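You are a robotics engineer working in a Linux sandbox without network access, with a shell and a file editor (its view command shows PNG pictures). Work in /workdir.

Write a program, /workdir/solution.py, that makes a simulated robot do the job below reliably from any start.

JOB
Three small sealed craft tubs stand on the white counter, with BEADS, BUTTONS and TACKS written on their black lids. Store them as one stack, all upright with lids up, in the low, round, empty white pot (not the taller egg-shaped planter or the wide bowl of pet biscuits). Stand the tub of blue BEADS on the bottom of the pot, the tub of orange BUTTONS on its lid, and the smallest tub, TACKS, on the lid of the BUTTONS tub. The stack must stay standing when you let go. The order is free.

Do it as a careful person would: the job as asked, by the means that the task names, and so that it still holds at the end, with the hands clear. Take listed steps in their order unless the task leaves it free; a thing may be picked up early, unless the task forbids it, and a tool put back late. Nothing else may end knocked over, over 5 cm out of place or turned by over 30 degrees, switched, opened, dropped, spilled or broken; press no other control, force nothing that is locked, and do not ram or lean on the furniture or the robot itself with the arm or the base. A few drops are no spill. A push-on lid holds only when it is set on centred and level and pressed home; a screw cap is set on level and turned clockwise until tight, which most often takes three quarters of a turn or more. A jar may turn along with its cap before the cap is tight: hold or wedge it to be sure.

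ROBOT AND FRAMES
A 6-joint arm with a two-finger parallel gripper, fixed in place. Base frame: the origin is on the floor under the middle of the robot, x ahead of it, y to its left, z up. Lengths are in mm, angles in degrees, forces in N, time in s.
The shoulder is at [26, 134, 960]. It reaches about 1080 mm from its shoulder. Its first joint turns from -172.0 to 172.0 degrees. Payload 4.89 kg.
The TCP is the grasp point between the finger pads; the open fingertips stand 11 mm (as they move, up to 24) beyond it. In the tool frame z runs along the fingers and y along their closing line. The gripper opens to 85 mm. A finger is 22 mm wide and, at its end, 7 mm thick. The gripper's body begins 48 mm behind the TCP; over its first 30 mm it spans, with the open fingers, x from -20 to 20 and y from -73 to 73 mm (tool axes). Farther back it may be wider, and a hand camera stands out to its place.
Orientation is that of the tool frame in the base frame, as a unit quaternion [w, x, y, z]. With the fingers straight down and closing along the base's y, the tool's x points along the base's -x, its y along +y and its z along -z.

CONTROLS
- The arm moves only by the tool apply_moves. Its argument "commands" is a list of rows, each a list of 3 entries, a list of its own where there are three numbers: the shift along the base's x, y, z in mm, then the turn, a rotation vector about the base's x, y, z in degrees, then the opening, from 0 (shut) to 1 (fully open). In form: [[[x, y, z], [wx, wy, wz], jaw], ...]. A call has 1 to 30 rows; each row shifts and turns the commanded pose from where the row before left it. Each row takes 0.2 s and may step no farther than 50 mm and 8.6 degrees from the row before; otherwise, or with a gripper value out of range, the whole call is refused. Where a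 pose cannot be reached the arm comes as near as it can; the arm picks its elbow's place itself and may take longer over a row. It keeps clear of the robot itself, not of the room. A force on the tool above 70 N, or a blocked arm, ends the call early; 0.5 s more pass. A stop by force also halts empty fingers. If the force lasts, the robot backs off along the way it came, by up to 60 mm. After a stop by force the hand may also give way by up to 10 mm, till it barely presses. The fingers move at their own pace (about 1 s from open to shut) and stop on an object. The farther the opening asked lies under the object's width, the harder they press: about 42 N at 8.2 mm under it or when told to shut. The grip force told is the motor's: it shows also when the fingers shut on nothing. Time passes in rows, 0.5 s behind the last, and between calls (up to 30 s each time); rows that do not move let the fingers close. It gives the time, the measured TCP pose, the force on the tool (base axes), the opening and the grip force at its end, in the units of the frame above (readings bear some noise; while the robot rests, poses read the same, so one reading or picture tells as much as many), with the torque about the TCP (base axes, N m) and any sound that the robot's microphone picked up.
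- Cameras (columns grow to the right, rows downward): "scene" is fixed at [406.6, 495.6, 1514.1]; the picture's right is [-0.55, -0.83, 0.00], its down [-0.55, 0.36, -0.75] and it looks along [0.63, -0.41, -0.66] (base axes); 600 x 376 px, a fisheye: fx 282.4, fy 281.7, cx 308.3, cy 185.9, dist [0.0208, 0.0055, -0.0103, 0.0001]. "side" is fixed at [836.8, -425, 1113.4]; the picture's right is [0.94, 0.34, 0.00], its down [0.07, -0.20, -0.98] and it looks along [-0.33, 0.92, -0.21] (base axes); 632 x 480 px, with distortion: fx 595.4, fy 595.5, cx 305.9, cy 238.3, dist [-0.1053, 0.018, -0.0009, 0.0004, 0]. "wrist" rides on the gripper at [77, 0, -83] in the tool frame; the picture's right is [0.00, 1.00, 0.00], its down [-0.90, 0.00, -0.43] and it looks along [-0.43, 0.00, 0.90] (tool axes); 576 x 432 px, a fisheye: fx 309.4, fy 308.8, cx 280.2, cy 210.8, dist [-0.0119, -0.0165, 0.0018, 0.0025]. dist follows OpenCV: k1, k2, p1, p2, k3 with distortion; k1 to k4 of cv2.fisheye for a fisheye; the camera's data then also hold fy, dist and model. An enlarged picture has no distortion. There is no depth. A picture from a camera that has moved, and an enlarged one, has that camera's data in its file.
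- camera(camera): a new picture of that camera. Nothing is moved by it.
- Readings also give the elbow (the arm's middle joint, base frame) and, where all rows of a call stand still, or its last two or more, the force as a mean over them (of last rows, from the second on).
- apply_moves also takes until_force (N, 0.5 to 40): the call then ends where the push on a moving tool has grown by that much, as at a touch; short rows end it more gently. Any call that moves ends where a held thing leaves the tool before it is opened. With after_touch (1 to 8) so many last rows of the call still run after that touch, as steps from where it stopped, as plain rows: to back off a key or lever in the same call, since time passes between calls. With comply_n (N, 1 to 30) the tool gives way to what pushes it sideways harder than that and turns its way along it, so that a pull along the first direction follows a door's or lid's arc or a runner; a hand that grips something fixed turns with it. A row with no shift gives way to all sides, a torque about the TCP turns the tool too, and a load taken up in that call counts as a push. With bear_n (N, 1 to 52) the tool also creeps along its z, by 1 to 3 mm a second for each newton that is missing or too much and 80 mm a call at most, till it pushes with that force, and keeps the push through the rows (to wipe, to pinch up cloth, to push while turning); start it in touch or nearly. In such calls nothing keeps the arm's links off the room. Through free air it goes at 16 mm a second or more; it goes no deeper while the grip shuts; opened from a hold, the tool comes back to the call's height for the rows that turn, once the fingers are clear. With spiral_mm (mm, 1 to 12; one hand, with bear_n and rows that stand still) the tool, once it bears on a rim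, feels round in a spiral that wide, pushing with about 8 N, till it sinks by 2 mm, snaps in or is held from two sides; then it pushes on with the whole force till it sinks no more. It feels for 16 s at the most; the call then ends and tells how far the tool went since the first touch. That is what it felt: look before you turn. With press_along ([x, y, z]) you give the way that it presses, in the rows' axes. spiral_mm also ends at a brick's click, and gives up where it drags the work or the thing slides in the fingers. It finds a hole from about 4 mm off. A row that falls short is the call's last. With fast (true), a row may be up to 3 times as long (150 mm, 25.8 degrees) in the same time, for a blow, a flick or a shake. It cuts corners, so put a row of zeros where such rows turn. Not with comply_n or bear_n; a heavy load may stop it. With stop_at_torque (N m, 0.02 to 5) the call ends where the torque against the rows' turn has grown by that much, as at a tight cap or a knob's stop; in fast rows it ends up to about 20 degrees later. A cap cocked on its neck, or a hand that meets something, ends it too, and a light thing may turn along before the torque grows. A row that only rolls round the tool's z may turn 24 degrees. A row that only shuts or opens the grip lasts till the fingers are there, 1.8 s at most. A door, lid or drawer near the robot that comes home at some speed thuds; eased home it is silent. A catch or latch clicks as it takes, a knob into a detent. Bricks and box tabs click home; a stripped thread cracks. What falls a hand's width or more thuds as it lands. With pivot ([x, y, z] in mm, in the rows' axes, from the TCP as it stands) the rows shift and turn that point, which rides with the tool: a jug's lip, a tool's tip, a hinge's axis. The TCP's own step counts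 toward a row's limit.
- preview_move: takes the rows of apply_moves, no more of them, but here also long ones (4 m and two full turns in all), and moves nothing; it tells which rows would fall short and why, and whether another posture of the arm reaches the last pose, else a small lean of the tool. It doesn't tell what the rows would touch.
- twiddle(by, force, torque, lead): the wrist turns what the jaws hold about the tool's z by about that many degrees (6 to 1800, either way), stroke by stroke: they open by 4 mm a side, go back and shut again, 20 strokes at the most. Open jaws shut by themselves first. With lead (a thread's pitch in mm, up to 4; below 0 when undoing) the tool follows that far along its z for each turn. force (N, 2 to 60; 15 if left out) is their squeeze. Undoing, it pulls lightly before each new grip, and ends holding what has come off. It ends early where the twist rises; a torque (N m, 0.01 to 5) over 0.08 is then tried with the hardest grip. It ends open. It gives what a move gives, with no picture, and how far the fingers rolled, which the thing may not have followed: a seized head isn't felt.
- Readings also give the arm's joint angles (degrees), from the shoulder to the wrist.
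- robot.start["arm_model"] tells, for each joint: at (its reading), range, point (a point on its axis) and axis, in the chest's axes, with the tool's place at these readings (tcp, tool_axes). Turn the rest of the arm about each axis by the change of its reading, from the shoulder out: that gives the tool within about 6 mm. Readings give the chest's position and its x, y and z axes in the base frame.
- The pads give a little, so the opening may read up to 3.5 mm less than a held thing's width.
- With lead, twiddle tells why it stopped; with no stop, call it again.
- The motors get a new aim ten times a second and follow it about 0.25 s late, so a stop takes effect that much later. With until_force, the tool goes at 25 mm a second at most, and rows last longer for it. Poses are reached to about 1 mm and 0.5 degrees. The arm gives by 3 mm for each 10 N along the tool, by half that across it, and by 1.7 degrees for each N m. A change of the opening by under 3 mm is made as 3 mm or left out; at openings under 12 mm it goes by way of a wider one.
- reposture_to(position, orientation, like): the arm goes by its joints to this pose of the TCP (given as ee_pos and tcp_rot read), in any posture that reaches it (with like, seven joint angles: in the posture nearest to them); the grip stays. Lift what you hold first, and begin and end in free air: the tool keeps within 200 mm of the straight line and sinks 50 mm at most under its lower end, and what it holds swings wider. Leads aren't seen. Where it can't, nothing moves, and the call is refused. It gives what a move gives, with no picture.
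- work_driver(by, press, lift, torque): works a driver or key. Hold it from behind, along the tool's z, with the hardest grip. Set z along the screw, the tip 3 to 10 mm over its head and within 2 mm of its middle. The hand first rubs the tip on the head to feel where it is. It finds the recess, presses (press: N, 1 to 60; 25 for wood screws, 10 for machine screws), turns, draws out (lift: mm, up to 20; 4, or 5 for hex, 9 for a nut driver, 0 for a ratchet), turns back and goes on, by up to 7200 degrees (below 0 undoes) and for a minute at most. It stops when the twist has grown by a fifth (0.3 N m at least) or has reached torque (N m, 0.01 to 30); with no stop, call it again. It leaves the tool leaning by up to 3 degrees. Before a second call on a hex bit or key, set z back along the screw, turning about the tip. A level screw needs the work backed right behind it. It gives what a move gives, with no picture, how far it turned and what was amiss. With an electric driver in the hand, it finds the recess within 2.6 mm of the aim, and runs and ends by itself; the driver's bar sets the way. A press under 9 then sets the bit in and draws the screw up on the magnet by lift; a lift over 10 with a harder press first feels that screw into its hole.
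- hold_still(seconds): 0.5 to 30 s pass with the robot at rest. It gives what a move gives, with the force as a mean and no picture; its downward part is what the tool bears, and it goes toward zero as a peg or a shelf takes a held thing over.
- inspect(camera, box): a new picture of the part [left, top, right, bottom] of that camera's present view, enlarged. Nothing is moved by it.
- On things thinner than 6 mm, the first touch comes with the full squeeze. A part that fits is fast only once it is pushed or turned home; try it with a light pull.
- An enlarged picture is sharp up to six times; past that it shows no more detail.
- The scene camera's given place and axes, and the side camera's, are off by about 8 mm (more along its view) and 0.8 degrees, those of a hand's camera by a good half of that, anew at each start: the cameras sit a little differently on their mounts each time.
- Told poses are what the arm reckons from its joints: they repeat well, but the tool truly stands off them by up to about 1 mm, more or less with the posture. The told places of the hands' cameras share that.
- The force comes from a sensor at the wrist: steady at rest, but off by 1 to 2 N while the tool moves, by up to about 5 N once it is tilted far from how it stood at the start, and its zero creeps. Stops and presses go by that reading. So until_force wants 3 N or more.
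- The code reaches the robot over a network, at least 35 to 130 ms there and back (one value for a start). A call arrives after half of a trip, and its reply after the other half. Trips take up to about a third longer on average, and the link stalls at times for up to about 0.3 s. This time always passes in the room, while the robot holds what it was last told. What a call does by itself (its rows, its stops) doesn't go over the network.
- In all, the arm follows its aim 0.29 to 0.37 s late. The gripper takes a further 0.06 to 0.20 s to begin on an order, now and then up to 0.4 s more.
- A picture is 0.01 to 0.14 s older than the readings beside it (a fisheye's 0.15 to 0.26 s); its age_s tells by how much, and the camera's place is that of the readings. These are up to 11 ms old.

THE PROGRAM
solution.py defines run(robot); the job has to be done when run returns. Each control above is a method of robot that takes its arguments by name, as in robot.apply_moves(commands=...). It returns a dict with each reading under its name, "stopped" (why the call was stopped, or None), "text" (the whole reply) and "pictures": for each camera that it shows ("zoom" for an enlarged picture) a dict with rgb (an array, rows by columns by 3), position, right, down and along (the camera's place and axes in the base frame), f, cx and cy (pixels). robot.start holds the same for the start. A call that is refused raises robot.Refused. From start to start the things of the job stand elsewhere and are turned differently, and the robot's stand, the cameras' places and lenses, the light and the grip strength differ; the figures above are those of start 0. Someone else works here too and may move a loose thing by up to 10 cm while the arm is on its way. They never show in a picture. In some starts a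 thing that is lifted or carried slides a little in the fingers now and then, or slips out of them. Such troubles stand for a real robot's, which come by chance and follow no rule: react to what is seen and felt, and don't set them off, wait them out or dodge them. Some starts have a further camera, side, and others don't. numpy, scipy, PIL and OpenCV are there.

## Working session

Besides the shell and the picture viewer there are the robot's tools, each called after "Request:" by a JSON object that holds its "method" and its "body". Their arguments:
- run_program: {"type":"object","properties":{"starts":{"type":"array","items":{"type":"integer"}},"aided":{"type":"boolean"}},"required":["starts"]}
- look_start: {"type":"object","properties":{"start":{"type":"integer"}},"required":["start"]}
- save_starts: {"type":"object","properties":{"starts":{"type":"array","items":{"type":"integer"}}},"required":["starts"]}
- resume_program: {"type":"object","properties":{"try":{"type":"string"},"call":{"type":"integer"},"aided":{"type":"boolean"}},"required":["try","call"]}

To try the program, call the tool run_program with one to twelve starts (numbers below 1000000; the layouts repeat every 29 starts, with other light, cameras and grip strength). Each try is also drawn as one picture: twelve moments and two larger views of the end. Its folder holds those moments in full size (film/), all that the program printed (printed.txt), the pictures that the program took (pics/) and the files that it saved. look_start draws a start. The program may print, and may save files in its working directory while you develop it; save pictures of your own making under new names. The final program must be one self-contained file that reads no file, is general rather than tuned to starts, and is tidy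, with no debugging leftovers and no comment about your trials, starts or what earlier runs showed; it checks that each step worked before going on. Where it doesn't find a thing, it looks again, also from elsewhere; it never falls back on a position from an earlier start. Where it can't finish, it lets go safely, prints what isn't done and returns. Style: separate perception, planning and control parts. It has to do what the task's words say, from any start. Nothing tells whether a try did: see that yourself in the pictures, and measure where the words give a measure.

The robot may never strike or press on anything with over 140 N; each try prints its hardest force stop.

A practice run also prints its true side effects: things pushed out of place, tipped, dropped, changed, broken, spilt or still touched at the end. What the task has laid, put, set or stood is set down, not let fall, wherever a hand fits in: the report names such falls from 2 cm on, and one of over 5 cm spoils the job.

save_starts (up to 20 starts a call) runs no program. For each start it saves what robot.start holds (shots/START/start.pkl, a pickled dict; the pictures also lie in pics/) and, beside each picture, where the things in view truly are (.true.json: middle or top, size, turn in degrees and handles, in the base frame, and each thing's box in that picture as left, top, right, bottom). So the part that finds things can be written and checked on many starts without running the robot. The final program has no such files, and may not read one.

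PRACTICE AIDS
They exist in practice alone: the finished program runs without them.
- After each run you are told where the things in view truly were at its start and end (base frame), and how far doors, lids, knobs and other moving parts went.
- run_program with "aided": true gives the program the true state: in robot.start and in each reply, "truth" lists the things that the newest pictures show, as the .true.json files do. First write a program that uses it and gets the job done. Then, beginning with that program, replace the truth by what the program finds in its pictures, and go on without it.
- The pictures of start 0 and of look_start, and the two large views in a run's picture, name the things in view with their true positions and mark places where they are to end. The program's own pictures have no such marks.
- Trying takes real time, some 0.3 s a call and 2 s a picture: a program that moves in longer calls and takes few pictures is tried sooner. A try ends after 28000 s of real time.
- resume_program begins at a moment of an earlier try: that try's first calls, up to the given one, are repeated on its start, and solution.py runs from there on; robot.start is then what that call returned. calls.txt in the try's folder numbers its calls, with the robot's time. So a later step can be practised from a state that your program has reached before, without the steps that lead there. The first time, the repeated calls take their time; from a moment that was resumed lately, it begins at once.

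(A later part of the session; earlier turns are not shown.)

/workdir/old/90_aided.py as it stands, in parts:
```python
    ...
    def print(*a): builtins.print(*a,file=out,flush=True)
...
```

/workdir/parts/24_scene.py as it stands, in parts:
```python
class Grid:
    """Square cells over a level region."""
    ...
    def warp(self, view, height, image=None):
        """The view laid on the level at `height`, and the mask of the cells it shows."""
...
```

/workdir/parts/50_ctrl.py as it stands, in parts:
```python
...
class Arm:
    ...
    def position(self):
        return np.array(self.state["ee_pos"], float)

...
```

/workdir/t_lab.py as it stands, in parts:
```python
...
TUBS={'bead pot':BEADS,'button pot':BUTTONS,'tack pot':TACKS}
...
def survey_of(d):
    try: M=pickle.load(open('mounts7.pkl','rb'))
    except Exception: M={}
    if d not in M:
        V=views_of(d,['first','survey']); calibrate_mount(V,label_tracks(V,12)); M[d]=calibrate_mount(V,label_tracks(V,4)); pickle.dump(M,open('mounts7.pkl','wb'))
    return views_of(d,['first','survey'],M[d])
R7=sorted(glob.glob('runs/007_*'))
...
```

```bash
cd /workdir && cat > t11.py <<'EOF'
from t_lab import *
def sweep(views, low, high, counter):
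    grid = Grid(low, high, 3.0)
    heights = counter + np.arange(-12, 200, 5.0)
    mix=np.array([[1/3,1/3,1/3],[-1,0,1]],np.float32).T
    images = [cv2.GaussianBlur(view.rgb, (0, 0), 0.8)@mix for view in views]
    def mean(image): return cv2.blur(image, (W, W))
    scores = []
    for height in heights:
        total, own, count = 0.0, 0.0, 0.0
        for view, image in zip(views, images):
            laid, seen = grid.warp(view, height, image)
            steep = np.linalg.norm(grid.xy - view.position[:2], axis=2) < 1.4 * (view.position[2] - height)
            seen = cv2.erode(seen, np.ones((9, 9), np.uint8)) * steep.astype(np.float32)
            detail = laid - cv2.GaussianBlur(laid, (0, 0), 2.0)
            detail *= (seen / np.sqrt(mean((detail * detail).sum(2)) + EPS))[...,None]
            total, own, count = total + detail, own + detail * detail, count + seen
        scores.append(mean((total * total - own).sum(2)) / np.maximum(mean(count * (count - 1)), 30))
    return grid, heights, np.array(scores)
W=5;EPS=8;TH=float(sys.argv[1]); ims=[]
for d in [R7[i] for i in (1,2,4,6,7,9)]:
    V=survey_of(d); T=V[-1].T; t0=time.time()
    P=np.array([T[n]['centre'] for n in list(TUBS)+['glazed pot']]); c=(P.min(0)+P.max(0))/2; lo,hi=c-390,c+390
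    g,H,S=sweep(V,lo,hi,770); print(d,time.time()-t0)
    peak=(S>=ndimage.maximum_filter1d(S,5,axis=0))&(S>TH)&(S>.8*S.max(0))
    h=np.where(peak,H[:,None,None],0).max(0)-770
    col=cv2.applyColorMap(np.clip(h*255/160,0,255).astype(np.uint8),cv2.COLORMAP_JET); col[h<-100]=255
    L=[g.warp(v,770,v.rgb) for v in V[5:]]; base=np.nanmedian([np.where(s[...,None]>0,l,np.nan) for l,s in L],0); base=np.nan_to_num(base).astype(np.uint8)[:,:,::-1].copy()
    base[h>-100]=col[h>-100]
    ims.append(cv2.resize(base[::-1],None,fx=2,fy=2,interpolation=cv2.INTER_NEAREST)[:520,:520])
cv2.imwrite('pics/m.png',np.vstack([np.hstack(ims[:3]),np.hstack(ims[3:])]))
EOF
python t11.py 0.42 2>&1 | grep -v -i warn
```

```text
  L=[g.warp(v,770,v.rgb) for v in V[5:]]; base=np.nanmedian([np.where(s[...,None]>0,l,np.nan) for l,s in L],0); base=np.nan_to_num(base).astype(np.uint8)[:,:,::-1].copy()
runs/007_start10 2.8961758613586426
runs/007_start11 2.7884624004364014
runs/007_start18 2.9714314937591553
runs/007_start21 3.1149566173553467
runs/007_start22 3.0956172943115234
runs/007_start4 3.1972715854644775
```

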